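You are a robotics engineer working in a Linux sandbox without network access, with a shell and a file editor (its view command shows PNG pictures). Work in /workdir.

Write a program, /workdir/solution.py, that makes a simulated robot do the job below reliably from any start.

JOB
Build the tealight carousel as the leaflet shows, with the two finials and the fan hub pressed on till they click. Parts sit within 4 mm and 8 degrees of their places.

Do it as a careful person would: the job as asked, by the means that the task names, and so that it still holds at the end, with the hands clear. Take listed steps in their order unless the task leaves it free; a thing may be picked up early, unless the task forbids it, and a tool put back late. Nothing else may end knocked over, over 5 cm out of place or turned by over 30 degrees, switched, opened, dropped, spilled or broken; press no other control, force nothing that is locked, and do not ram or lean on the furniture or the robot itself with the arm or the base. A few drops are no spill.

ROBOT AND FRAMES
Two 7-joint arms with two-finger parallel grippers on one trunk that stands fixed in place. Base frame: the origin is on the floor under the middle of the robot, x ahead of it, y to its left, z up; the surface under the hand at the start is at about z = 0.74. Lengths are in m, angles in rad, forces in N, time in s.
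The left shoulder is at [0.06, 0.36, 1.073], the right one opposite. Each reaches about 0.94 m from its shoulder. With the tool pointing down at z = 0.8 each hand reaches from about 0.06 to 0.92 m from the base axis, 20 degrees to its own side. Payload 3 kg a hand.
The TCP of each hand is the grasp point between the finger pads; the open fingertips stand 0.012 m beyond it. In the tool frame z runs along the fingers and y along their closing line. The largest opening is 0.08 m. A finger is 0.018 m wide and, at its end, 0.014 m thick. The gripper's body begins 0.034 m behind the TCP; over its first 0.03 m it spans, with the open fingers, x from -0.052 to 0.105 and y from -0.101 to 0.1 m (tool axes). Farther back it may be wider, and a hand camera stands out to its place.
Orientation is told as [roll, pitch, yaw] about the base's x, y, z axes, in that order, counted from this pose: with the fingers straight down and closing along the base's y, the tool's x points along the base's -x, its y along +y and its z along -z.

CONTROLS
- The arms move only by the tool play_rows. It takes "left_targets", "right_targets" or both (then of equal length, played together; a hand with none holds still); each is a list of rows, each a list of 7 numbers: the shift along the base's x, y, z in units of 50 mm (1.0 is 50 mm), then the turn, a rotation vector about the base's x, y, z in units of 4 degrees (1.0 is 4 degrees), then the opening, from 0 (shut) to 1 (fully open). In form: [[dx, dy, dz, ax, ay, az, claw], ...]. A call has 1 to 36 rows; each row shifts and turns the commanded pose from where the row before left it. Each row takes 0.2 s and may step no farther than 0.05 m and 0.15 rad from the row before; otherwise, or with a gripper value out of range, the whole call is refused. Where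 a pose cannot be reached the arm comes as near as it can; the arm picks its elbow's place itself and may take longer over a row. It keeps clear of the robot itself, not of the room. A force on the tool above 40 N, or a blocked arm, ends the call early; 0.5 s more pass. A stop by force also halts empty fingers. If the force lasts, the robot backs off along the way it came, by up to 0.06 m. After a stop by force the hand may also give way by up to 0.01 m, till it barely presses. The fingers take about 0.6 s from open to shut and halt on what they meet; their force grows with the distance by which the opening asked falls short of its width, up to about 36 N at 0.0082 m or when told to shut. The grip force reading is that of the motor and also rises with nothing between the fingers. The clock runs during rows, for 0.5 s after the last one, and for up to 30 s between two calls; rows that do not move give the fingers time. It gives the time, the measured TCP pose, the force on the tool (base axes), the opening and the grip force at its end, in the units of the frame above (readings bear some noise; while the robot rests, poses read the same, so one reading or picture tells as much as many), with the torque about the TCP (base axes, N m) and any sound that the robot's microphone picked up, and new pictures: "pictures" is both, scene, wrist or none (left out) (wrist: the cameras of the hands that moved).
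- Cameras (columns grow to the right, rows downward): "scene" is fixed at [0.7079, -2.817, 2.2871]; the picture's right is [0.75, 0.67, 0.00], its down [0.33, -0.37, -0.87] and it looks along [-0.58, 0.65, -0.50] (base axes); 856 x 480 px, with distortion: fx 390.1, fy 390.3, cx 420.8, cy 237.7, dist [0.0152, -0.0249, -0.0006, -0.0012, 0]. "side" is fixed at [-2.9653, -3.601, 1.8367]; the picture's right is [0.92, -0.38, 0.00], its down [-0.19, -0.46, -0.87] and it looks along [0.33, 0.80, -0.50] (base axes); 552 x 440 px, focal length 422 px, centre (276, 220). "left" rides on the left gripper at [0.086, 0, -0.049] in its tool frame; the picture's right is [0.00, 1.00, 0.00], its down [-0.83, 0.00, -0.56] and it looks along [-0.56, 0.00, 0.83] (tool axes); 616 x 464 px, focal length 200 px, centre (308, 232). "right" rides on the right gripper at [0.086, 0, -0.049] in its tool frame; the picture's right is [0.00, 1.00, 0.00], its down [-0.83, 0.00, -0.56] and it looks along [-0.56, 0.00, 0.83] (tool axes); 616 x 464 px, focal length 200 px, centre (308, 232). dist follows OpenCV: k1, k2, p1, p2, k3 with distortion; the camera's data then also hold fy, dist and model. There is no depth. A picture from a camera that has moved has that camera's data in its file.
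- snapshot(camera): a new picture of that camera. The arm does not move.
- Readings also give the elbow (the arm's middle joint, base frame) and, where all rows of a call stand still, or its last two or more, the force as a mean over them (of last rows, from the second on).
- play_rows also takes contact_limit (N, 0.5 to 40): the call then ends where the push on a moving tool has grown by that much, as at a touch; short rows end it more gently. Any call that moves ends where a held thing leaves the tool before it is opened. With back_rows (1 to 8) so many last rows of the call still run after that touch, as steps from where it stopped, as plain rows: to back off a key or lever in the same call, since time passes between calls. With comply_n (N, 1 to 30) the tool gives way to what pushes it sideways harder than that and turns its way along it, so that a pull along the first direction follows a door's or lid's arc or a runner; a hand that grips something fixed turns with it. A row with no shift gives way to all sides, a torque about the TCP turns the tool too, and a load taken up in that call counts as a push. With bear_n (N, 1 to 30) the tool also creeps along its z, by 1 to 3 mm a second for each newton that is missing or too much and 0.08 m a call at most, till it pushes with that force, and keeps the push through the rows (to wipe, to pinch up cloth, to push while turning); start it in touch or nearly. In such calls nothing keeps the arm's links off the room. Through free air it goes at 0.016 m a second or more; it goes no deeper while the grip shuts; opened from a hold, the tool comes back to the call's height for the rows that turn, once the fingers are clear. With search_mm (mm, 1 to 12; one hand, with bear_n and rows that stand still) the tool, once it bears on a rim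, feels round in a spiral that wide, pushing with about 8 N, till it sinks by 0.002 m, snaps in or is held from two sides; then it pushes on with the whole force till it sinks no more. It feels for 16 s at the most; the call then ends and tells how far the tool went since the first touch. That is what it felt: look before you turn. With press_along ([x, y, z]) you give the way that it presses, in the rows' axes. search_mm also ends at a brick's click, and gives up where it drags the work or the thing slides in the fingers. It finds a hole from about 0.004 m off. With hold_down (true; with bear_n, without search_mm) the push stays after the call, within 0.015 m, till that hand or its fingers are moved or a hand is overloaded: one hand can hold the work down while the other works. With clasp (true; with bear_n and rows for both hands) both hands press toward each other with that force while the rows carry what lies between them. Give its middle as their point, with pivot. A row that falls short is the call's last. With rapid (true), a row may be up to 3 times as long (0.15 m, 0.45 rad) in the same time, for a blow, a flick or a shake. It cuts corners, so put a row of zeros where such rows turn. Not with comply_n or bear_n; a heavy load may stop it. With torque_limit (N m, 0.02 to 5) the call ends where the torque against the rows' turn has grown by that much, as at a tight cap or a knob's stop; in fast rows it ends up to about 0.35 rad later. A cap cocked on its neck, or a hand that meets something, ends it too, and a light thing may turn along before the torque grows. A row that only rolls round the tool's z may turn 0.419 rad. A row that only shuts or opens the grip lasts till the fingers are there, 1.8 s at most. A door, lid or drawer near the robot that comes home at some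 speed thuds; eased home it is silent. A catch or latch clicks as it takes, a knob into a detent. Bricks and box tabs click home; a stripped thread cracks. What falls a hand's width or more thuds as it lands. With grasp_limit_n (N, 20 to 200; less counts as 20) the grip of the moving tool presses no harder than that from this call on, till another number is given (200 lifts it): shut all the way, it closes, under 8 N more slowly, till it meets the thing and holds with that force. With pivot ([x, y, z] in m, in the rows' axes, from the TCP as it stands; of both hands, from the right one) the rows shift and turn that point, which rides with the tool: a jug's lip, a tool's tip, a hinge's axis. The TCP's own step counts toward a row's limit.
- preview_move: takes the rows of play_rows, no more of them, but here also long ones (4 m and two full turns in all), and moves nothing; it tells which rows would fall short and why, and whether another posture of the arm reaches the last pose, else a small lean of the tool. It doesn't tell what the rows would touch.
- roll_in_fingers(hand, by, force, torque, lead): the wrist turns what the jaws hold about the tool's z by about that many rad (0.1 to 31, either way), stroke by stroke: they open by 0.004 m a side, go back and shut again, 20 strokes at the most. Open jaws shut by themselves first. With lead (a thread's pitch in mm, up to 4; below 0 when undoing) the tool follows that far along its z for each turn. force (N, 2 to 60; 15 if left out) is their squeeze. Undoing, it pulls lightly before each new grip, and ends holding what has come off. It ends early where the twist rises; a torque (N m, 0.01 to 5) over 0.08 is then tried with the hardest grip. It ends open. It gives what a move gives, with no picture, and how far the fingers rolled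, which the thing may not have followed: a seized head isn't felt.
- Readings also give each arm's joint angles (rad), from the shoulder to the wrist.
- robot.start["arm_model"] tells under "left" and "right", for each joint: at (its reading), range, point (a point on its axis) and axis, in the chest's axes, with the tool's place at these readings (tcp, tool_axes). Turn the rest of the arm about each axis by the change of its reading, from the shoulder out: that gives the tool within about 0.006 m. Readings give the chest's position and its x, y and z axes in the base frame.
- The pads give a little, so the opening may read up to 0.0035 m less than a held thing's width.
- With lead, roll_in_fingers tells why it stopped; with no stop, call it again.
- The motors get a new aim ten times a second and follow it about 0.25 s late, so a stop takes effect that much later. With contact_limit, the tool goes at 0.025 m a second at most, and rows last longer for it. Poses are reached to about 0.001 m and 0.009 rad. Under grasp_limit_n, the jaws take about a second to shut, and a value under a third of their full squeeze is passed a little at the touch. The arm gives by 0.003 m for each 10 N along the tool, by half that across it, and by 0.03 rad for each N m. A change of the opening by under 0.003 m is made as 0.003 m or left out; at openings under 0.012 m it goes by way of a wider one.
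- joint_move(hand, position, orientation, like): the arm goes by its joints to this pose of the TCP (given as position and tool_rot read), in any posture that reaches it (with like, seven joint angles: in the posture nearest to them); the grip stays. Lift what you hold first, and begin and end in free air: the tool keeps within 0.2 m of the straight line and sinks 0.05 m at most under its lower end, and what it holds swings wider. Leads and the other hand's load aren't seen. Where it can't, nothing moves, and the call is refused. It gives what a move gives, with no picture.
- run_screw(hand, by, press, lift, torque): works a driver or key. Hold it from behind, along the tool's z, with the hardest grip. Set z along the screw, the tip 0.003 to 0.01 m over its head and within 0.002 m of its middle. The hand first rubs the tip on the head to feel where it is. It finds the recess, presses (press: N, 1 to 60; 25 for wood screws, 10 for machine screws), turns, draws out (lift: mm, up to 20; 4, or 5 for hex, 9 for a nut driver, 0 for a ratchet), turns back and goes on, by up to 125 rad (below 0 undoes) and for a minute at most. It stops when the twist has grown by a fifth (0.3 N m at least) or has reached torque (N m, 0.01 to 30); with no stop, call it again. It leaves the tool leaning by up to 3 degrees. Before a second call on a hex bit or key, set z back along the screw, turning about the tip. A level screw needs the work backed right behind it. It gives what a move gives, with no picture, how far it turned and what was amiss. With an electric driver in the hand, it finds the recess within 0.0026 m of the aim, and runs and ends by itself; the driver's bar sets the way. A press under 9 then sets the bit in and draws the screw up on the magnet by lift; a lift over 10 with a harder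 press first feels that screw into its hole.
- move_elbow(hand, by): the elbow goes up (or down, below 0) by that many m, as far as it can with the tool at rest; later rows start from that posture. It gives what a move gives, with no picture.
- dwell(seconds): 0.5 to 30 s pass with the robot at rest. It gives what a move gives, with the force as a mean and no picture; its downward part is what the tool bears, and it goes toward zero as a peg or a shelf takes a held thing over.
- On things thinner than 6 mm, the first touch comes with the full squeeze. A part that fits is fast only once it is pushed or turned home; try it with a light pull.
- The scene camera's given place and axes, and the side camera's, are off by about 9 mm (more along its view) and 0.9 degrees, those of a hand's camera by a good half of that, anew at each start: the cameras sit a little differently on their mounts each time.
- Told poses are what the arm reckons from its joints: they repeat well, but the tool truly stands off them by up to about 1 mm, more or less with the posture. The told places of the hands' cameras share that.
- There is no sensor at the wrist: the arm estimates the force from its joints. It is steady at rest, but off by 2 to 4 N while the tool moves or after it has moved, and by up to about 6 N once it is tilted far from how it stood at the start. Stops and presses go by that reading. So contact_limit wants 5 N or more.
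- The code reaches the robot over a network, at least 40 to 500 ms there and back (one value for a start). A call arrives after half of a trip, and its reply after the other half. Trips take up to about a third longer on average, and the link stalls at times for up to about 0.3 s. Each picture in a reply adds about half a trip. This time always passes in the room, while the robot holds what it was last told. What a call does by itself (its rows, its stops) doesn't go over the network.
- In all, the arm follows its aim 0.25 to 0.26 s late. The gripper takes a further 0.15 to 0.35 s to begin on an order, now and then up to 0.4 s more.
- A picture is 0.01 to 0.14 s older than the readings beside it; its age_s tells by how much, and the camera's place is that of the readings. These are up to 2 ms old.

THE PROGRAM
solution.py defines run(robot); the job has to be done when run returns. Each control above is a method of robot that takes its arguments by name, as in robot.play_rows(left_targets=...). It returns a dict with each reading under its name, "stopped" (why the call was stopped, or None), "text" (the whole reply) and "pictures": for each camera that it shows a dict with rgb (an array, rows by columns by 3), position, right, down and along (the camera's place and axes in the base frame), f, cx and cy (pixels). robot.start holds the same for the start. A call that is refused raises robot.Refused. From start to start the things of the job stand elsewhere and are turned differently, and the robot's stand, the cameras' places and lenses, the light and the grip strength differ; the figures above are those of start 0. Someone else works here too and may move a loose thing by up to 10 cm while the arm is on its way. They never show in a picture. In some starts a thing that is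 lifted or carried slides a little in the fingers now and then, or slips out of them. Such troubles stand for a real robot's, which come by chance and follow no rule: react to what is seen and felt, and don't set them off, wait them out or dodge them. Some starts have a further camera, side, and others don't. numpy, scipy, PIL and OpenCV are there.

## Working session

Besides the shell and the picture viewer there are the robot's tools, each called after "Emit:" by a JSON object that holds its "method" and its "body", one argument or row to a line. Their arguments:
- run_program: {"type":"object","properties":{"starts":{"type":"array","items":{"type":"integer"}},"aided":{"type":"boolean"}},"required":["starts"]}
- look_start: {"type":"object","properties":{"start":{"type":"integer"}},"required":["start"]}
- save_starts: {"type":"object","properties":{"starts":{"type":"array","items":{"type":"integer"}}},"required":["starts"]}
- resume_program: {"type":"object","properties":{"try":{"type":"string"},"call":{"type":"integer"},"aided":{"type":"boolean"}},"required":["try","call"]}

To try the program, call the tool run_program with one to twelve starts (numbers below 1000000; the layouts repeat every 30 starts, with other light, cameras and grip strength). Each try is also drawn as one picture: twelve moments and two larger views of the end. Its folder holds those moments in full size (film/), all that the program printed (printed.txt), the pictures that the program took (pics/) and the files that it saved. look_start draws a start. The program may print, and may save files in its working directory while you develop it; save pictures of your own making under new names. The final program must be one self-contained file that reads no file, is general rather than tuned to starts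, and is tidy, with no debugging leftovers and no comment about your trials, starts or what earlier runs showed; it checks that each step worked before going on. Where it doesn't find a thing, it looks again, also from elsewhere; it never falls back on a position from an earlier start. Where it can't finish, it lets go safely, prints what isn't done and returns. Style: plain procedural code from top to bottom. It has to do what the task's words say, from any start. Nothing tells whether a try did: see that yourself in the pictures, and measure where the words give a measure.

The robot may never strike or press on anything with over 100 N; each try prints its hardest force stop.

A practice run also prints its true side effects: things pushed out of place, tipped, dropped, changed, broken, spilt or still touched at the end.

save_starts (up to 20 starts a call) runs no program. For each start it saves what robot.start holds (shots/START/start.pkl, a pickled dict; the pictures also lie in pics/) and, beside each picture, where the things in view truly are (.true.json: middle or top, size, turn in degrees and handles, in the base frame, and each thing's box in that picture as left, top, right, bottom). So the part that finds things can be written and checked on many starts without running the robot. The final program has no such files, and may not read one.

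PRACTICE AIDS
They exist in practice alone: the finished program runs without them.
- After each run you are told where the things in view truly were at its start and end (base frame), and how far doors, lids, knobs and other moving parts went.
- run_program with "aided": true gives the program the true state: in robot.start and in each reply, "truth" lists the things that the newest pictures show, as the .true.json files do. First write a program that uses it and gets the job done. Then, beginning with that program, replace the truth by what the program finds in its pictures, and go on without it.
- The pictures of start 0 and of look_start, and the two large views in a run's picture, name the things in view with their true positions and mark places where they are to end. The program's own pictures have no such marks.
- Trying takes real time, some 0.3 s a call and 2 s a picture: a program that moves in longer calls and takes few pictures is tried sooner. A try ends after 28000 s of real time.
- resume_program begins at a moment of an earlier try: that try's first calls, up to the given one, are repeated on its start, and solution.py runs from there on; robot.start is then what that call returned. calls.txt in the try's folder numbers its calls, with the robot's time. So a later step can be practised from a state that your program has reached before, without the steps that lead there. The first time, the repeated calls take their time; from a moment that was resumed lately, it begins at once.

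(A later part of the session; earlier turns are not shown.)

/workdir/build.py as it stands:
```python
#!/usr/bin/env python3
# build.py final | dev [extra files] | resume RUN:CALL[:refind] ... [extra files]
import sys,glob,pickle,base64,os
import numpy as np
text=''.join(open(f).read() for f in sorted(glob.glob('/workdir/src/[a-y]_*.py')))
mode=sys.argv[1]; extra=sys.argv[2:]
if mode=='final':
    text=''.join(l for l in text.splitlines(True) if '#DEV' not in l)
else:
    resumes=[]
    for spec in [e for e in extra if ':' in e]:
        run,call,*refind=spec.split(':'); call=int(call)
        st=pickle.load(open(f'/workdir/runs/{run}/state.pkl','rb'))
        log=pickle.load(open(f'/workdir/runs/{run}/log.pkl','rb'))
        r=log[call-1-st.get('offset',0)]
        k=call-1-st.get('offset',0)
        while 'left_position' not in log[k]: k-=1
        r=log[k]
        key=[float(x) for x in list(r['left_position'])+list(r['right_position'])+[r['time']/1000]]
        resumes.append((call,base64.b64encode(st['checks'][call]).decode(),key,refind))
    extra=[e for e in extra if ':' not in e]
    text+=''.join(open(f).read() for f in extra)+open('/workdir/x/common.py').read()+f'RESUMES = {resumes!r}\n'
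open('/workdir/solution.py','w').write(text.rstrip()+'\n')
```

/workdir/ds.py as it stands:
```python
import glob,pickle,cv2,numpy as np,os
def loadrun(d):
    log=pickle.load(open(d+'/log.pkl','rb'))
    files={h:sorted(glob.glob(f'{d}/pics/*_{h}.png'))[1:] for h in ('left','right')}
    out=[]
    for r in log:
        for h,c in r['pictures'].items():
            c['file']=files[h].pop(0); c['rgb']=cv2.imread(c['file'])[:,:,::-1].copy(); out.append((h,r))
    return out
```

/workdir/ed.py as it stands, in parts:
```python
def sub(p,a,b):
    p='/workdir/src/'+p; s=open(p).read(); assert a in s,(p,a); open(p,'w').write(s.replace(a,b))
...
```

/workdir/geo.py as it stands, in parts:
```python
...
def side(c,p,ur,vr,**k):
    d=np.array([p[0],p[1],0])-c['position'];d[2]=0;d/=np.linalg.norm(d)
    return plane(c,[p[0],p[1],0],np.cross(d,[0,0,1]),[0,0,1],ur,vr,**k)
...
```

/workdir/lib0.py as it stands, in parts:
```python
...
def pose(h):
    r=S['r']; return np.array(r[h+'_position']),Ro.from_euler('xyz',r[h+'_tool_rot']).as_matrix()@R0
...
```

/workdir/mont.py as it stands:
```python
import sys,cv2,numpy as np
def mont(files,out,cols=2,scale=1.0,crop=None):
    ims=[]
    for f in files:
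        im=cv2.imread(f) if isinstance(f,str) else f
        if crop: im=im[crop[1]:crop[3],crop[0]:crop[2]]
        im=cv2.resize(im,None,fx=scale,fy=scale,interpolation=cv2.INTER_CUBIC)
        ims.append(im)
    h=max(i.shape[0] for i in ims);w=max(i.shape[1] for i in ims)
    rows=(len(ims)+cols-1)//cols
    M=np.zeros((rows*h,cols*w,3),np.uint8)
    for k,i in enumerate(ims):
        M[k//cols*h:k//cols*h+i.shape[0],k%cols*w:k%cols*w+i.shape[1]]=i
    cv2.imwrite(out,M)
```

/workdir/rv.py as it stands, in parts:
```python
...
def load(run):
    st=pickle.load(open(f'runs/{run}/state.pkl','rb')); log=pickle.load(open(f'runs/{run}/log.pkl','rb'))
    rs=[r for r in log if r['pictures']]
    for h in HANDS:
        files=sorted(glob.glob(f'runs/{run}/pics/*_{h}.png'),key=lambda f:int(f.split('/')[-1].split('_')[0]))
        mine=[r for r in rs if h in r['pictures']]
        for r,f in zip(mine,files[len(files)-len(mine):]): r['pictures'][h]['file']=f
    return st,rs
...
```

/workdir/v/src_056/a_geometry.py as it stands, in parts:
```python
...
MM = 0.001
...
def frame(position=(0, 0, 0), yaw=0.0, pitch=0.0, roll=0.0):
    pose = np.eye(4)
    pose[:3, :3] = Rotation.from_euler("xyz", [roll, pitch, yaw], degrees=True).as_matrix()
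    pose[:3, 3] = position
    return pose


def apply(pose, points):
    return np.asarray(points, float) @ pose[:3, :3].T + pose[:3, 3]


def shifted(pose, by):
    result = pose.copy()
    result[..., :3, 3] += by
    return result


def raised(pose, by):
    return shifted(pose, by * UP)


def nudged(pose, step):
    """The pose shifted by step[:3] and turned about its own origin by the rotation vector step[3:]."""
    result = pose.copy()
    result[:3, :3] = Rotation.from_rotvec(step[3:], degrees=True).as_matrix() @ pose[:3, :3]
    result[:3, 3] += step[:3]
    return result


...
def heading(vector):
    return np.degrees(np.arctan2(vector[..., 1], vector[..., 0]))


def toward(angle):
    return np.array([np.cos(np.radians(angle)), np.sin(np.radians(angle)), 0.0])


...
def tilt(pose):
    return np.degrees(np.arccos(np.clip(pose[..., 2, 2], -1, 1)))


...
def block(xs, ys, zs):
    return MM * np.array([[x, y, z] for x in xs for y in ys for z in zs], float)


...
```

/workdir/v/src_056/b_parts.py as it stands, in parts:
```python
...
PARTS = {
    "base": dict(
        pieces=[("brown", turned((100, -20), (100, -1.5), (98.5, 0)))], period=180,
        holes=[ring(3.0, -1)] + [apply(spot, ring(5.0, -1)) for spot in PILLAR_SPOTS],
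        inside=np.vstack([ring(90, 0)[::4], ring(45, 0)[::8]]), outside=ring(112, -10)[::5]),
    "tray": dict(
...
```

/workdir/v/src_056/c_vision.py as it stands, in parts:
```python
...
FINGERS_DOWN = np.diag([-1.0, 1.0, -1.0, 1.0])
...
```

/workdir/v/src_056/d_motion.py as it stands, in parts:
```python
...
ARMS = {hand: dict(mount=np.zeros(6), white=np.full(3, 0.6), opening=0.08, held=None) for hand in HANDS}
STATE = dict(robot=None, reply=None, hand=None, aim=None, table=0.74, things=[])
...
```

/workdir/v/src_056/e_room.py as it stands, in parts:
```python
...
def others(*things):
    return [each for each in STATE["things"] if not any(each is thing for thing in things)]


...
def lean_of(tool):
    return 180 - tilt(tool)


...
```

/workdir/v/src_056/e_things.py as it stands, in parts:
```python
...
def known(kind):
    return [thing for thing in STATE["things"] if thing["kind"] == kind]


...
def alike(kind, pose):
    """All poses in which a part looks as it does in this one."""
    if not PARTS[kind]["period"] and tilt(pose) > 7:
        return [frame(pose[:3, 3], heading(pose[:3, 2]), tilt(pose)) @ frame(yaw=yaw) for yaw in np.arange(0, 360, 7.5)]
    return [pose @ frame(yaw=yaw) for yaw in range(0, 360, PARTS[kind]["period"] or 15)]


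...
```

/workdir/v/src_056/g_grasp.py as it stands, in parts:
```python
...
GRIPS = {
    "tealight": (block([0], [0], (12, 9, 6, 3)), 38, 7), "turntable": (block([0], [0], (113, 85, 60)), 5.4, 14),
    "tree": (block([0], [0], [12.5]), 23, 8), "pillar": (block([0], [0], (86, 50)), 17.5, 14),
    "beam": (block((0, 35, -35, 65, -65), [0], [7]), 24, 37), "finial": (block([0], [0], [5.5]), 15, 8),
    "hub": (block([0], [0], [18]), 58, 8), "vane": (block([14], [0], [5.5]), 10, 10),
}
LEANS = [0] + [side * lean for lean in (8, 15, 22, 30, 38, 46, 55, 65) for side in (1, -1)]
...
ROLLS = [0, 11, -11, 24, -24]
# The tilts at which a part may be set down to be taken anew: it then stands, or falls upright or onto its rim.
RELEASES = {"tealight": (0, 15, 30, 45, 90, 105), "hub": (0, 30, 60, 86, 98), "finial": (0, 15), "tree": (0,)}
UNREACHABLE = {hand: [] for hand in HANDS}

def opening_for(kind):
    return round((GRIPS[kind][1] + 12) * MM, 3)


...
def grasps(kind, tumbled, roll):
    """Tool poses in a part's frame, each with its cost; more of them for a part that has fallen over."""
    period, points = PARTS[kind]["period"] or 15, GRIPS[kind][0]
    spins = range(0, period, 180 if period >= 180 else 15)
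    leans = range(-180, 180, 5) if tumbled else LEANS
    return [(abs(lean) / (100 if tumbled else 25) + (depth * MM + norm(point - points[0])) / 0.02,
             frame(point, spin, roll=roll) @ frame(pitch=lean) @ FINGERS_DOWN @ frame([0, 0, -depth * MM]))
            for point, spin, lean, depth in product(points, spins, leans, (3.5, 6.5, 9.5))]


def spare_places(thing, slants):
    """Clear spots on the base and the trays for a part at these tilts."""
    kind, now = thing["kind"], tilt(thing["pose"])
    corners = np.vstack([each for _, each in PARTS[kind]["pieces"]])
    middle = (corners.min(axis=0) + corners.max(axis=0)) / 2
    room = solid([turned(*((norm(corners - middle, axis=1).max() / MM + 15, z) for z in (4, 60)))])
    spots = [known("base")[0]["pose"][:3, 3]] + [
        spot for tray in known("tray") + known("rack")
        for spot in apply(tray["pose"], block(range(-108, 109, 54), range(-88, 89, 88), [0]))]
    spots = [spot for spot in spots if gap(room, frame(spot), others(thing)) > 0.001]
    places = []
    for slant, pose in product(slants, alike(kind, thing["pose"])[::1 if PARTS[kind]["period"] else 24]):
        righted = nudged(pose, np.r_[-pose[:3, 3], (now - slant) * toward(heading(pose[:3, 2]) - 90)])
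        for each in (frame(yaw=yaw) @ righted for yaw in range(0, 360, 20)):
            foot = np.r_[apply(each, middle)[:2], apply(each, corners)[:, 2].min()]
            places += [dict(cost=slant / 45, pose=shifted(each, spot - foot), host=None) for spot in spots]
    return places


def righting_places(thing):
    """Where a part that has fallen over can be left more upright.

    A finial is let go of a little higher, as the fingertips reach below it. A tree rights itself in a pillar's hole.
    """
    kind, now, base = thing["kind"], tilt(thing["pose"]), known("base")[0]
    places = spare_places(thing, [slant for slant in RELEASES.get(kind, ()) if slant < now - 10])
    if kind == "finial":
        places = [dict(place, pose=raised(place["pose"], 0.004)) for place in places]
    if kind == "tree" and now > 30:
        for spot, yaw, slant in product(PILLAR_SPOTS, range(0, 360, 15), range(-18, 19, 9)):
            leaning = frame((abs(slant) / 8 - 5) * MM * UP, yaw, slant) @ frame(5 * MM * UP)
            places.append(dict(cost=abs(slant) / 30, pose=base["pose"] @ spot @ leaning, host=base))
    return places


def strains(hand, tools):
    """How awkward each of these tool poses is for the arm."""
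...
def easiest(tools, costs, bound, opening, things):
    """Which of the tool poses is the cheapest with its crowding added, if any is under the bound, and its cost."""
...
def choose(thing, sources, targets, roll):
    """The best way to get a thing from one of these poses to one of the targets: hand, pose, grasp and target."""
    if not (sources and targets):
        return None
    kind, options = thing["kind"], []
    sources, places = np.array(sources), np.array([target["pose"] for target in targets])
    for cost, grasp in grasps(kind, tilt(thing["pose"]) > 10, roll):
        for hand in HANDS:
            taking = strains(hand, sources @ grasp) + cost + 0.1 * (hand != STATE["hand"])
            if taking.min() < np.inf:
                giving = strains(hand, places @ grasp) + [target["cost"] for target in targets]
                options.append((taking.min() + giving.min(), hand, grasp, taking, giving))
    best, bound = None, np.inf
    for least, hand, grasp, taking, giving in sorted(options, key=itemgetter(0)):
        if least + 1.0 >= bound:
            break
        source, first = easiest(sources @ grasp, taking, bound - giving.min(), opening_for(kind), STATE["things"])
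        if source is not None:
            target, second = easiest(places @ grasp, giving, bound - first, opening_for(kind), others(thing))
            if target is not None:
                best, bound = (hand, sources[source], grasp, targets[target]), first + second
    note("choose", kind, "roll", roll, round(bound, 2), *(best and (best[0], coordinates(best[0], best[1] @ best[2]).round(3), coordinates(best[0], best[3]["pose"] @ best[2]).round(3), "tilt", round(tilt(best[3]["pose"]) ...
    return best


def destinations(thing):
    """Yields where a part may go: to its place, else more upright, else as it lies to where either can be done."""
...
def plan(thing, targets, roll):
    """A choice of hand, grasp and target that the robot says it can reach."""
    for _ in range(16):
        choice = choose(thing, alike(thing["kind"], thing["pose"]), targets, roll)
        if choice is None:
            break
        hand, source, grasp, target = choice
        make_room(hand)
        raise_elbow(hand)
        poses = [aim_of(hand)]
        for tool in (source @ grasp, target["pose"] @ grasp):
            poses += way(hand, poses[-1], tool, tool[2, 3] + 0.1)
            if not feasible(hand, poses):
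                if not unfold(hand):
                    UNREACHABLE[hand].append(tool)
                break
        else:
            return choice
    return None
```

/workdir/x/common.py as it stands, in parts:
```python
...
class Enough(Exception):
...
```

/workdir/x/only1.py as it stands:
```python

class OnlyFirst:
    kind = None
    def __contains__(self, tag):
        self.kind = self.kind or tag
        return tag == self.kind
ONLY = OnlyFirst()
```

View /workdir/v/r.png

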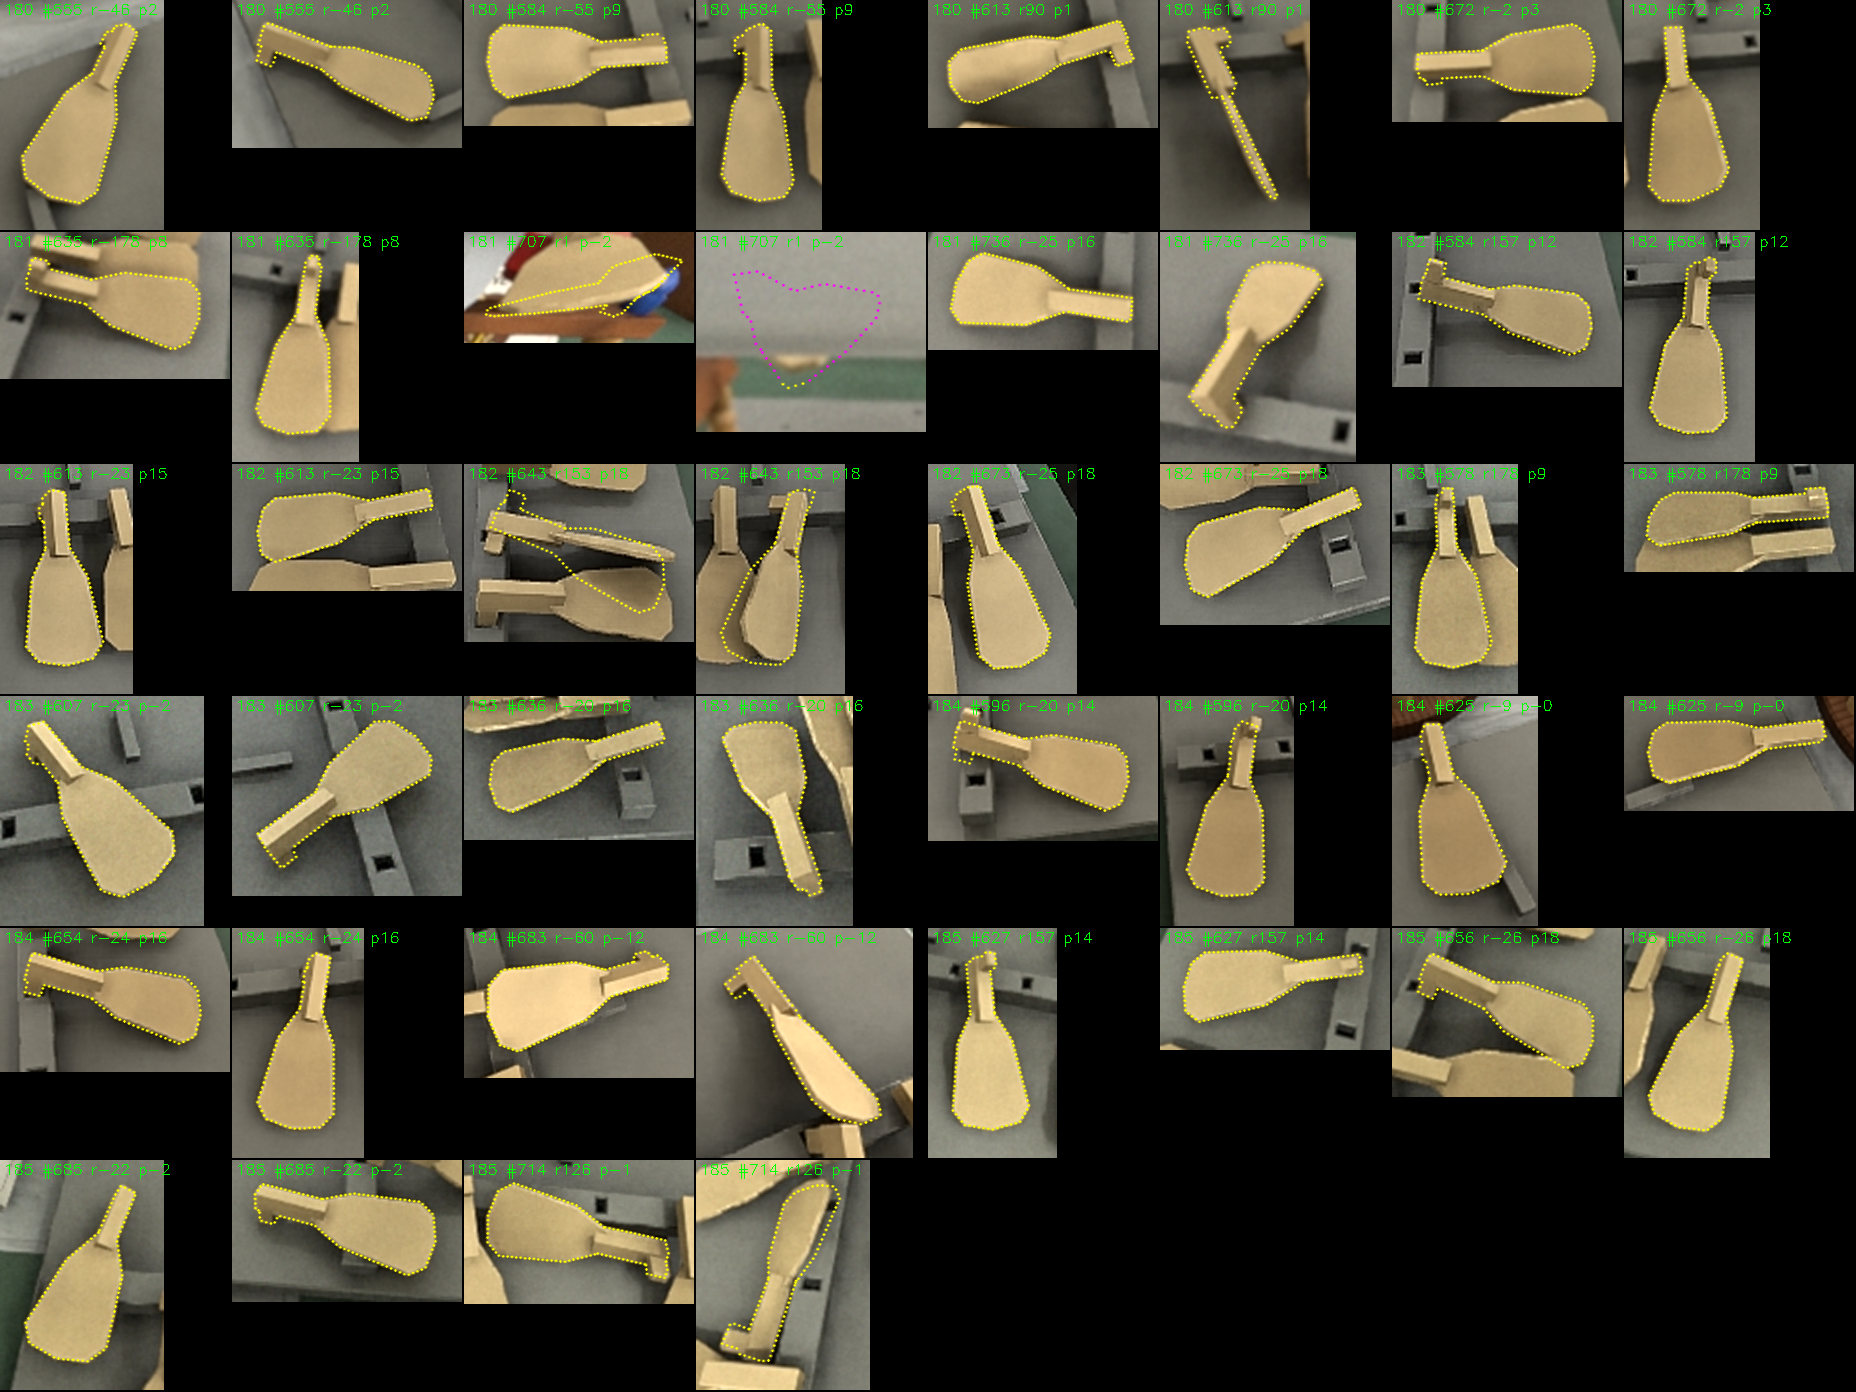

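```bash
cd /workdir && cat > t43.py <<'E'
# offline plans for each fallen vane of 057, the other fallen ones removed: t43.py [case numbers]
from rv import *
import dev,copy,multiprocessing as mp
dev.note=lambda *a:None
def rp(pose):
    u=pose[2,:3]; return np.degrees(np.arctan2(u[1],u[2])),np.degrees(-np.arcsin(u[0]))
def cases():
    out=[]
    for s in range(180,191):
        st=pickle.load(open(f'runs/057_start{s}/state.pkl','rb')); seen=[]
        for call in sorted(st['checks']):
            arms,state=pickle.loads(st['checks'][call])
            if not any(t['host'] for t in state['things'] if t['kind']=='hub') or not any(t.get('racked') for t in state['things']): continue
            for i,t in enumerate(state['things']):
                if t['kind']=='vane' and not t['host'] and not t.get('racked') and not any(np.allclose(t['pose'],p) for p in seen):
                    seen.append(t['pose']); out.append((s,call,i,st['checks'][call]))
    return out
def prepare(case):
    s,call,i,blob=case; arms,state=pickle.loads(blob); ARMS.update(arms); STATE.update(state)
    th=STATE['things'][i]
    STATE['things']=[t for t in STATE['things'] if t is th or t['kind']!='vane' or t['host'] or t.get('racked')]
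    return th
def solve(th):
    for roll in ROLLS:
        for k,tg in enumerate(destinations(th)):
            c=choose(th,alike(th['kind'],th['pose']),tg,roll)
            if c: return roll,k,c
def one(a):
    n,case=a; th=prepare(case); t=time.time(); r=solve(th)
    head='%2d %d #%d r%4.0f p%3.0f yaw%4.0f rel %s'%(n,case[0],case[1],*rp(th['pose']),heading(th['pose'][:,0]),((th['pose'][:3,3]-known('base')[0]['pose'][:3,3])/MM).round())
    if not r: return head+' NONE %.0fs'%(time.time()-t)
    roll,k,c=r
    return head+' roll %d stage %d %s at %s lean %.0f->%.0f to r%.0f %.0fs'%(roll,k,c[0][0],(c[2][:3,3]/MM).round(),lean_of(c[1]@c[2]),lean_of(c[3]['pose']@c[2]),rp(c[3]['pose'])[0],time.time()-t)
if __name__=='__main__':
    C=list(enumerate(cases()))
    if sys.argv[1:]: C=[C[int(x)] for x in sys.argv[1:]]
    with mp.Pool(6) as p:
        for l in p.imap(one,C): print(l,flush=True)
E
nproc; free -g | head -2; OMP_NUM_THREADS=1 OPENBLAS_NUM_THREADS=1 timeout 560 python3 t43.py
```

```text
2
               total        used        free      shared  buff/cache   available
Mem:               3           0           3           0           0           3
 0 180 #555 r -46 p  2 yaw  46 rel [ -6. 165.   6.] NONE 11s
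 1 180 #584 r -55 p  9 yaw  84 rel [-66. 297.  20.] NONE 11s
 2 180 #613 r  90 p  1 yaw 102 rel [-10. 294.  19.] NONE 11s
 3 180 #672 r  -2 p  3 yaw  92 rel [ 85. 298.  14.] roll 0 stage 0 l at [14.  0. 15.] lean 4->1 to r0 2s
 4 181 #635 r-178 p  8 yaw  92 rel [-104.  284.   28.] NONE 12s
 5 181 #707 r   1 p -2 yaw 120 rel [-51. -10. 139.] NONE 36s
 6 181 #736 r -25 p 16 yaw  87 rel [ 11. 277.  24.] roll 11 stage 0 l at [16. -2. 15.] lean 34->19 to r0 23s
 7 182 #584 r 157 p 12 yaw  79 rel [ 49. 267.  28.] NONE 10s
 8 182 #613 r -23 p 15 yaw  89 rel [-56. 259.  22.] roll 11 stage 2 l at [14. -2. 15.] lean 19->19 to r-23 47s
 9 182 #643 r 153 p 18 yaw  69 rel [-104.  269.   31.] NONE 10s
10 182 #673 r -25 p 18 yaw  90 rel [-129.  246.   25.] roll 24 stage 2 l at [12. -3. 11.] lean 3->3 to r-25 68s
11 183 #578 r 178 p  9 yaw  85 rel [-87. 291.  28.] NONE 10s
12 183 #607 r -23 p -2 yaw 117 rel [ 68. 243.   9.] roll 0 stage 0 l at [13.  0. 15.] lean 24->5 to r-1 1s
13 183 #636 r -20 p 16 yaw  97 rel [-135.  279.   22.] roll 11 stage 4 l at [11. -2. 14.] lean 10->10 to r-20 38s
14 184 #596 r -20 p 14 yaw  75 rel [ 38. 261.  20.] roll 24 stage 2 l at [12. -4. 14.] lean 4->4 to r-20 128s
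15 184 #625 r  -9 p -0 yaw  78 rel [ -5. 121.  -0.] NONE 34s
16 184 #654 r -24 p 16 yaw  74 rel [-90. 265.  22.] roll 11 stage 5 l at [13. -1.  9.] lean 13->13 to r-24 70s
17 184 #683 r -60 p-12 yaw  91 rel [-96. 172.   8.] NONE 9s
18 185 #627 r 157 p 14 yaw 107 rel [-30. 284.  28.] NONE 10s
19 185 #656 r -26 p 18 yaw  85 rel [ 36. 290.  24.] roll 0 stage 0 l at [16. -0. 15.] lean 38->10 to r0 1s
20 185 #685 r -22 p -2 yaw  78 rel [ 72. 224.   9.] roll 11 stage 0 l at [16. -2. 15.] lean 17->18 to r0 41s
21 185 #714 r 126 p -1 yaw  -6 rel [-138.  305.   10.] NONE 9s
22 186 #548 r -57 p-12 yaw  85 rel [-13. 202.  10.] NONE 9s
23 186 #577 r  -8 p 10 yaw  89 rel [ 44. 282.  22.] roll 0 stage 0 l at [14.  0. 15.] lean 13->0 to r0 1s
24 186 #637 r -20 p 16 yaw  85 rel [-90. 270.  25.] roll 11 stage 2 l at [11. -2. 14.] lean 10->10 to r-20 32s
25 187 #529 r 174 p 11 yaw  85 rel [ -4. 291.  29.] NONE 10s
26 187 #618 r  -0 p -2 yaw-147 rel [ 10.  97. 138.] NONE 35s
27 187 #647 r -22 p -1 yaw  74 rel [-103.  217.    9.] roll 0 stage 0 r at [13.  0. 15.] lean 23->5 to r-0 1s
28 188 #523 r -29 p 12 yaw  89 rel [  3. 296.  20.] roll 24 stage 2 l at [14. -4. 14.] lean 13->13 to r-29 86s
29 188 #552 r 160 p  4 yaw  56 rel [ -9. 198.  14.] NONE 9s
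30 188 #581 r -25 p 17 yaw  86 rel [-40. 293.  24.] roll 11 stage 2 l at [13. -2. 15.] lean 18->18 to r-25 27s
31 188 #640 r 175 p 10 yaw  81 rel [-120.  290.   28.] NONE 9s
32 189 #522 r -24 p -1 yaw  77 rel [ 26. 204.  10.] roll 0 stage 0 r at [13.  0. 15.] lean 25->5 to r0 1s
33 189 #564 r -90 p  0 yaw  65 rel [-97. 270.  20.] NONE 9s
34 189 #593 r -24 p 17 yaw  91 rel [-31. 296.  23.] roll 11 stage 2 l at [14. -1.  9.] lean 21->21 to r-24 49s
35 189 #622 r -23 p -2 yaw  96 rel [122. 225.  10.] roll 0 stage 0 l at [13.  0. 15.] lean 24->5 to r0 1s
36 190 #528 r -25 p 15 yaw  91 rel [ 28. 279.  21.] roll 11 stage 2 l at [14. -2. 15.] lean 21->21 to r-25 48s
37 190 #557 r -19 p  8 yaw  78 rel [ -8. 302.   8.] roll 11 stage 0 l at [16. -2. 15.] lean 25->19 to r0 39s
38 190 #586 r -69 p  6 yaw  85 rel [-71. 283.  20.] NONE 9s
39 190 #645 r 138 p-10 yaw  61 rel [-179.  278.   -6.] NONE 9s
```

```bash
cd /workdir && cat ed.py && python3 - <<'E'
from ed import *
sub('g_grasp.py','''# The tilts at which a part may be set down to be taken anew: it then stands, or falls upright or onto its rim.
RELEASES = {"tealight": (0, 15, 30, 45, 90, 105), "hub": (0, 30, 60, 86, 98), "finial": (0, 15), "tree": (0,)}
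''','''# A vane that has fallen may be taken askew by its shank, or by its tab to roll it over.
VANE_SEATS = [frame(GRIPS["vane"][0][0], spin, roll=roll) for spin in (0, 180) for roll in range(-30, 31, 15)] + [
    frame(point, spin) for point in block([0], [0], (-6, -11)) for spin in (90, 270)]
# The tilts at which a part may be set down to be taken anew: it then stands, or falls upright or onto its rim or side.
RELEASES = {"tealight": (0, 15, 30, 45, 90, 105), "hub": (0, 30, 60, 86, 98), "finial": (0, 15), "tree": (0,),
            "vane": (25, -25, -42, 45, 80, 95, 108)}
# How far over the surface a part is let go of, where the hand reaches below it.
RELEASE_HEIGHTS = {"finial": [0.004], "vane": [0.004, 0.018]}
''')
sub('g_grasp.py','''    spins = range(0, period, 180 if period >= 180 else 15)
    leans = range(-180, 180, 5) if tumbled else LEANS
    return [(abs(lean) / (100 if tumbled else 25) + (depth * MM + norm(point - points[0])) / 0.02,
             frame(point, spin, roll=roll) @ frame(pitch=lean) @ FINGERS_DOWN @ frame([0, 0, -depth * MM]))
            for point, spin, lean, depth in product(points, spins, leans, (3.5, 6.5, 9.5))]
''','''    seats = VANE_SEATS if tumbled and kind == "vane" else [
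        frame(point, spin, roll=roll) for point in points for spin in range(0, period, 180 if period >= 180 else 15)]
    leans = range(-180, 180, 5) if tumbled else LEANS
    return [(abs(lean) / (100 if tumbled else 25) + (depth * MM + norm(seat[:3, 3] - points[0])) / 0.02
             + tilt(seat) / 30, seat @ frame(pitch=lean) @ FINGERS_DOWN @ frame([0, 0, -depth * MM]))
            for seat, lean, depth in product(seats, leans, (3.5, 6.5, 9.5))]


def as_held(kind, grasp):
    """The grasp once the fingers have shut, for a vane's shank comes square in them."""
    shank, closing = frame(GRIPS["vane"][0][0]), grasp[:3, 1]
    if kind != "vane" or abs(closing[1]) < 0.7:
        return grasp
    return shank @ frame(roll=-np.degrees(np.arctan(closing[2] / closing[1]))) @ inv(shank) @ grasp
''')
sub('g_grasp.py','''def spare_places(thing, slants):
    """Clear spots on the base and the trays for a part at these tilts."""
    kind, now = thing["kind"], tilt(thing["pose"])
''','''def attitudes_at(thing, slant):
    """The thing's poses with its tilt changed to this one; a vane is rolled so far with its blade's edge down."""
    kind, pose = thing["kind"], thing["pose"]
    if kind == "vane" and slant != tilt(pose):
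        return [frame(roll=-slant)]
    return [nudged(each, np.r_[-each[:3, 3], (tilt(pose) - slant) * toward(heading(each[:3, 2]) - 90)])
            for each in alike(kind, pose)[::1 if PARTS[kind]["period"] else 24]]


def spare_places(thing, slants):
    """Clear spots on the base and the trays for a part at these tilts."""
    kind = thing["kind"]
''')
sub('g_grasp.py','''    for slant, pose in product(slants, alike(kind, thing["pose"])[::1 if PARTS[kind]["period"] else 24]):
        righted = nudged(pose, np.r_[-pose[:3, 3], (now - slant) * toward(heading(pose[:3, 2]) - 90)])
        for each in (frame(yaw=yaw) @ righted for yaw in range(0, 360, 20)):
            foot = np.r_[apply(each, middle)[:2], apply(each, corners)[:, 2].min()]
            places += [dict(cost=slant / 45, pose=shifted(each, spot - foot), host=None) for spot in spots]
''','''    for slant, yaw in product(slants, range(0, 360, 20)):
        for pose in frame(yaw=yaw) @ attitudes_at(thing, slant):
            foot = np.r_[apply(pose, middle)[:2], apply(pose, corners)[:, 2].min()]
            places += [dict(cost=abs(slant) / 45, pose=shifted(pose, spot - foot), host=None) for spot in spots]
''')
sub('g_grasp.py','''    """Where a part that has fallen over can be left more upright.

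    A finial is let go of a little higher, as the fingertips reach below it. A tree rights itself in a pillar's hole.
    """
    kind, now, base = thing["kind"], tilt(thing["pose"]), known("base")[0]
    places = spare_places(thing, [slant for slant in RELEASES.get(kind, ()) if slant < now - 10])
    if kind == "finial":
        places = [dict(place, pose=raised(place["pose"], 0.004)) for place in places]
''','''    """Where a part that has fallen over can be left more upright. A tree rights itself in a pillar's hole."""
    kind, now, base = thing["kind"], tilt(thing["pose"]), known("base")[0]
    places = [dict(place, cost=place["cost"] + 30 * height, pose=raised(place["pose"], height))
              for place in spare_places(thing, [slant for slant in RELEASES.get(kind, ()) if abs(slant) < now - 10])
              for height in RELEASE_HEIGHTS.get(kind, [0])]
''')
sub('g_grasp.py','''                giving = strains(hand, places @ grasp) + [target["cost"] for target in targets]
''','''                giving = strains(hand, places @ as_held(kind, grasp)) + [target["cost"] for target in targets]
''')
sub('g_grasp.py','''            target, second = easiest(places @ grasp, giving, bound - first, opening_for(kind), others(thing))
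''','''            tools = places @ as_held(kind, grasp)
            target, second = easiest(tools, giving, bound - first, opening_for(kind), others(thing))
''')
sub('g_grasp.py','''        for tool in (source @ grasp, target["pose"] @ grasp):''','''        for tool in (source @ grasp, target["pose"] @ as_held(thing["kind"], grasp)):''')
E
sed -i 's/mp.Pool(6)/mp.Pool(2)/; s/for roll in ROLLS:/for roll in (ROLLS if th["kind"]!="vane" else [0]):/; s/lean_of(c\[3\]\[.pose.\]@c\[2\])/lean_of(c[3]["pose"]@as_held("vane",c[2]))/' t43.py; export OMP_NUM_THREADS=1 OPENBLAS_NUM_THREADS=1; timeout 570 python3 t43.py
```

```text
def sub(p,a,b):
    p='/workdir/src/'+p; s=open(p).read(); assert a in s,(p,a); open(p,'w').write(s.replace(a,b))
def cut(p,a,b,new):
    p='/workdir/src/'+p; s=open(p).read(); i=s.index(a); j=s.index(b,i) if b else len(s); open(p,'w').write(s[:i]+new+s[j:])
 0 180 #555 r -46 p  2 yaw  46 rel [ -6. 165.   6.] roll 0 stage 0 l at [14. -5. 14.] lean 16->0 to r0 2s
 1 180 #584 r -55 p  9 yaw  84 rel [-66. 297.  20.] NONE 22s
 2 180 #613 r  90 p  1 yaw 102 rel [-10. 294.  19.] roll 0 stage 1 l at [  0.  10. -11.] lean 1->48 to r42 3s
 3 180 #672 r  -2 p  3 yaw  92 rel [ 85. 298.  14.] roll 0 stage 0 l at [14.  0. 15.] lean 4->1 to r0 0s
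 4 181 #635 r-178 p  8 yaw  92 rel [-104.  284.   28.] roll 0 stage 1 l at [ -0.  -2. -15.] lean 11->62 to r-108 4s
 5 181 #707 r   1 p -2 yaw 120 rel [-51. -10. 139.] NONE 2s
 6 181 #736 r -25 p 16 yaw  87 rel [ 11. 277.  24.] roll 0 stage 0 l at [14. -2. 15.] lean 19->0 to r0 1s
 7 182 #584 r 157 p 12 yaw  79 rel [ 49. 267.  28.] roll 0 stage 2 l at [13.  2. -1.] lean 8->22 to r157 9s
 8 182 #613 r -23 p 15 yaw  89 rel [-56. 259.  22.] roll 0 stage 0 l at [14. -5. 14.] lean 17->1 to r-1 1s
 9 182 #643 r 153 p 18 yaw  69 rel [-104.  269.   31.] roll 0 stage 2 l at [13.  2. -4.] lean 18->30 to r153 11s
10 182 #673 r -25 p 18 yaw  90 rel [-129.  246.   25.] roll 0 stage 0 l at [14. -5. 14.] lean 19->1 to r-1 1s
11 183 #578 r 178 p  9 yaw  85 rel [-87. 291.  28.] roll 0 stage 1 l at [ -0.  -2. -15.] lean 15->62 to r-108 5s
12 183 #607 r -23 p -2 yaw 117 rel [ 68. 243.   9.] roll 0 stage 0 l at [13.  0. 15.] lean 24->5 to r-1 1s
13 183 #636 r -20 p 16 yaw  97 rel [-135.  279.   22.] roll 0 stage 0 l at [13. -2. 15.] lean 12->5 to r-1 1s
14 184 #596 r -20 p 14 yaw  75 rel [ 38. 261.  20.] roll 0 stage 0 l at [14. -2. 15.] lean 15->0 to r-0 1s
15 184 #625 r  -9 p -0 yaw  78 rel [ -5. 121.  -0.] NONE 2s
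16 184 #654 r -24 p 16 yaw  74 rel [-90. 265.  22.] roll 0 stage 0 l at [14. -2. 15.] lean 18->0 to r-0 1s
17 184 #683 r -60 p-12 yaw  91 rel [-96. 172.   8.] NONE 101s
18 185 #627 r 157 p 14 yaw 107 rel [-30. 284.  28.] roll 0 stage 2 l at [13.  3. -0.] lean 8->23 to r157 10s
19 185 #656 r -26 p 18 yaw  85 rel [ 36. 290.  24.] roll 0 stage 0 l at [14. -2. 15.] lean 21->1 to r0 1s
20 185 #685 r -22 p -2 yaw  78 rel [ 72. 224.   9.] roll 0 stage 0 l at [14. -2. 15.] lean 7->1 to r0 1s
21 185 #714 r 126 p -1 yaw  -6 rel [-138.  305.   10.] NONE 51s
22 186 #548 r -57 p-12 yaw  85 rel [-13. 202.  10.] NONE 163s
23 186 #577 r  -8 p 10 yaw  89 rel [ 44. 282.  22.] roll 0 stage 0 l at [14.  0. 15.] lean 13->0 to r0 1s
24 186 #637 r -20 p 16 yaw  85 rel [-90. 270.  25.] roll 0 stage 0 l at [14. -2. 15.] lean 17->1 to r-0 1s
25 187 #529 r 174 p 11 yaw  85 rel [ -4. 291.  29.] roll 0 stage 1 l at [ -0.  -2. -15.] lean 20->62 to r-108 3s
26 187 #618 r  -0 p -2 yaw-147 rel [ 10.  97. 138.] NONE 2s
27 187 #647 r -22 p -1 yaw  74 rel [-103.  217.    9.] roll 0 stage 0 l at [16. -2. 12.] lean 15->15 to r-0 1s
28 188 #523 r -29 p 12 yaw  89 rel [  3. 296.  20.] roll 0 stage 0 l at [14. -5. 14.] lean 12->0 to r0 1s
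29 188 #552 r 160 p  4 yaw  56 rel [ -9. 198.  14.] roll 0 stage 1 l at [ -0.  -1. -17.] lean 30->62 to r-108 3s
30 188 #581 r -25 p 17 yaw  86 rel [-40. 293.  24.] roll 0 stage 0 l at [14. -2. 15.] lean 19->0 to r0 1s
31 188 #640 r 175 p 10 yaw  81 rel [-120.  290.   28.] roll 0 stage 1 l at [ -0.  -2. -15.] lean 18->62 to r-108 3s
32 189 #522 r -24 p -1 yaw  77 rel [ 26. 204.  10.] roll 0 stage 0 l at [14. -2. 15.] lean 9->0 to r0 2s
33 189 #564 r -90 p  0 yaw  65 rel [-97. 270.  20.] roll 0 stage 1 l at [ -0. -10. -11.] lean 1->45 to r-45 3s
34 189 #593 r -24 p 17 yaw  91 rel [-31. 296.  23.] roll 0 stage 0 l at [14. -2. 15.] lean 19->0 to r0 2s
35 189 #622 r -23 p -2 yaw  96 rel [122. 225.  10.] roll 0 stage 0 l at [14. -2. 15.] lean 8->0 to r0 1s
36 190 #528 r -25 p 15 yaw  91 rel [ 28. 279.  21.] roll 0 stage 0 l at [16. -2. 15.] lean 27->10 to r0 1s
37 190 #557 r -19 p  8 yaw  78 rel [ -8. 302.   8.] roll 0 stage 0 l at [15. -2. 15.] lean 14->5 to r0 1s
38 190 #586 r -69 p  6 yaw  85 rel [-71. 283.  20.] NONE 23s
39 190 #645 r 138 p-10 yaw  61 rel [-179.  278.   -6.] NONE 30s
```

```bash
cd /workdir && grep CHECKPOINT runs/057_start182/notes.txt | tail -3; grep CHECKPOINT runs/057_start188/notes.txt | tail -2; cat rc.py; cat > x/nounblock.py <<'E'

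def unblock(kind, again):
    raise Enough()
E
./build.py resume 057_start182:673 x/only1.py x/nounblock.py; ./rc.py 057_start182:673
```

```text
CHECKPOINT 613 vane real 723
CHECKPOINT 643 vane real 801
CHECKPOINT 673 vane real 830
CHECKPOINT 611 vane real 740
CHECKPOINT 640 vane real 781
#!/usr/bin/env python3
# rc.py RUN:call ... : the number in calls.txt that belongs to a checkpoint
import sys,pickle
for spec in sys.argv[1:]:
    if ':' not in spec: continue
    run,call=spec.split(':')[:2]; call=int(call)
    st=pickle.load(open(f'/workdir/runs/{run}/state.pkl','rb')); log=pickle.load(open(f'/workdir/runs/{run}/log.pkl','rb'))
    k=call-1-st.get('offset',0)
    while 'left_position' not in log[k]: k-=1
    t=log[k]['time']; L=[l.split() for l in open(f'/workdir/runs/{run}/calls.txt')]
    best=min((l for l in L if l[3]!='preview_move'),key=lambda l:abs(float(l[1])-t))
    print(run,call,'->',best[0],best[3],round(float(best[1])-t,2),'ok' if call in st['checks'] else 'NO CHECKPOINT')
057_start182 673 -> 677 play_rows 0.0 ok
```

Emit:
{"method": "resume_program", "body": {
  "try": "057_start182",
  "call": 677
}}

```text
start 182: the program ran to its end; ended at 1654 s after 229 calls; force stops 0; side effects: none; picture: runs/058_start182/film.png
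truly, at the start (base frame, m): carousel base middle [0.514, 0.026, 0.75], turned -90.0 degrees; carousel turntable middle [0.57, -0.315, 0.817], turned -90.0 degrees; green wooden tree middle [0.453, -0.25, 0.778], turned -90.0 degrees; green wooden tree middle [0.503, -0.423, 0.768], turned -179.0 degrees; green wooden tree middle [0.42, -0.429, 0.768], turned -170.0 degrees; turned pillar middle [0.6, -0.157, 0.808], turned -90.0 degrees; turned pillar middle [0.6, -0.213, 0.808], turned -90.0 degrees; cross beam middle [0.488, 0.233, 0.772], turned 0.0 degrees; fan vane middle [0.368, 0.329, 0.775], turned 90.0 degrees; fan vane middle [0.416, 0.329, 0.775], turned 90.0 degrees; fan vane middle [0.464, 0.329, 0.775], turned 90.0 degrees; fan vane middle [0.512, 0.329, 0.775], turned 90.0 degrees; fan vane middle [0.56, 0.329, 0.775], turned 90.0 degrees; fan vane middle [0.608, 0.329, 0.775], turned 90.0 degrees; cream tealight middle [0.345, 0.217, 0.766], turned -169.0 degrees; cream tealight middle [0.453, 0.172, 0.766], turned -90.0 degrees
truly, at the end (base frame, m): carousel base middle [0.515, 0.028, 0.75], turned -93.0 degrees; carousel turntable middle [0.515, 0.029, 0.819], turned -94.0 degrees; green wooden tree middle [0.532, 0.054, 0.794], turned -62.0 degrees; green wooden tree middle [0.529, 0.0, 0.794], turned 130.0 degrees; green wooden tree middle [0.484, 0.03, 0.794], turned -52.0 degrees; turned pillar middle [0.512, -0.052, 0.81], turned -78.0 degrees; turned pillar middle [0.518, 0.108, 0.81], turned -32.0 degrees; cross beam middle [0.516, 0.029, 0.861], turned -92.0 degrees; fan vane middle [0.507, -0.034, 0.893], turned -96.0 degrees; fan vane middle [0.436, 0.332, 0.773], turned 78.0 degrees; fan vane middle [0.575, 0.058, 0.909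], turned 25.0 degrees; fan vane middle [0.46, 0.068, 0.908], turned 145.0 degrees; fan vane middle [0.521, 0.097, 0.908], turned 85.0 degrees; fan vane middle [0.408, -0.046, 0.75], turned 112.0 degrees; cream tealight middle [0.57, -0.022, 0.761], turned -170.0 degrees; cream tealight middle [0.574, 0.072, 0.761], turned -91.0 degrees
enough
```

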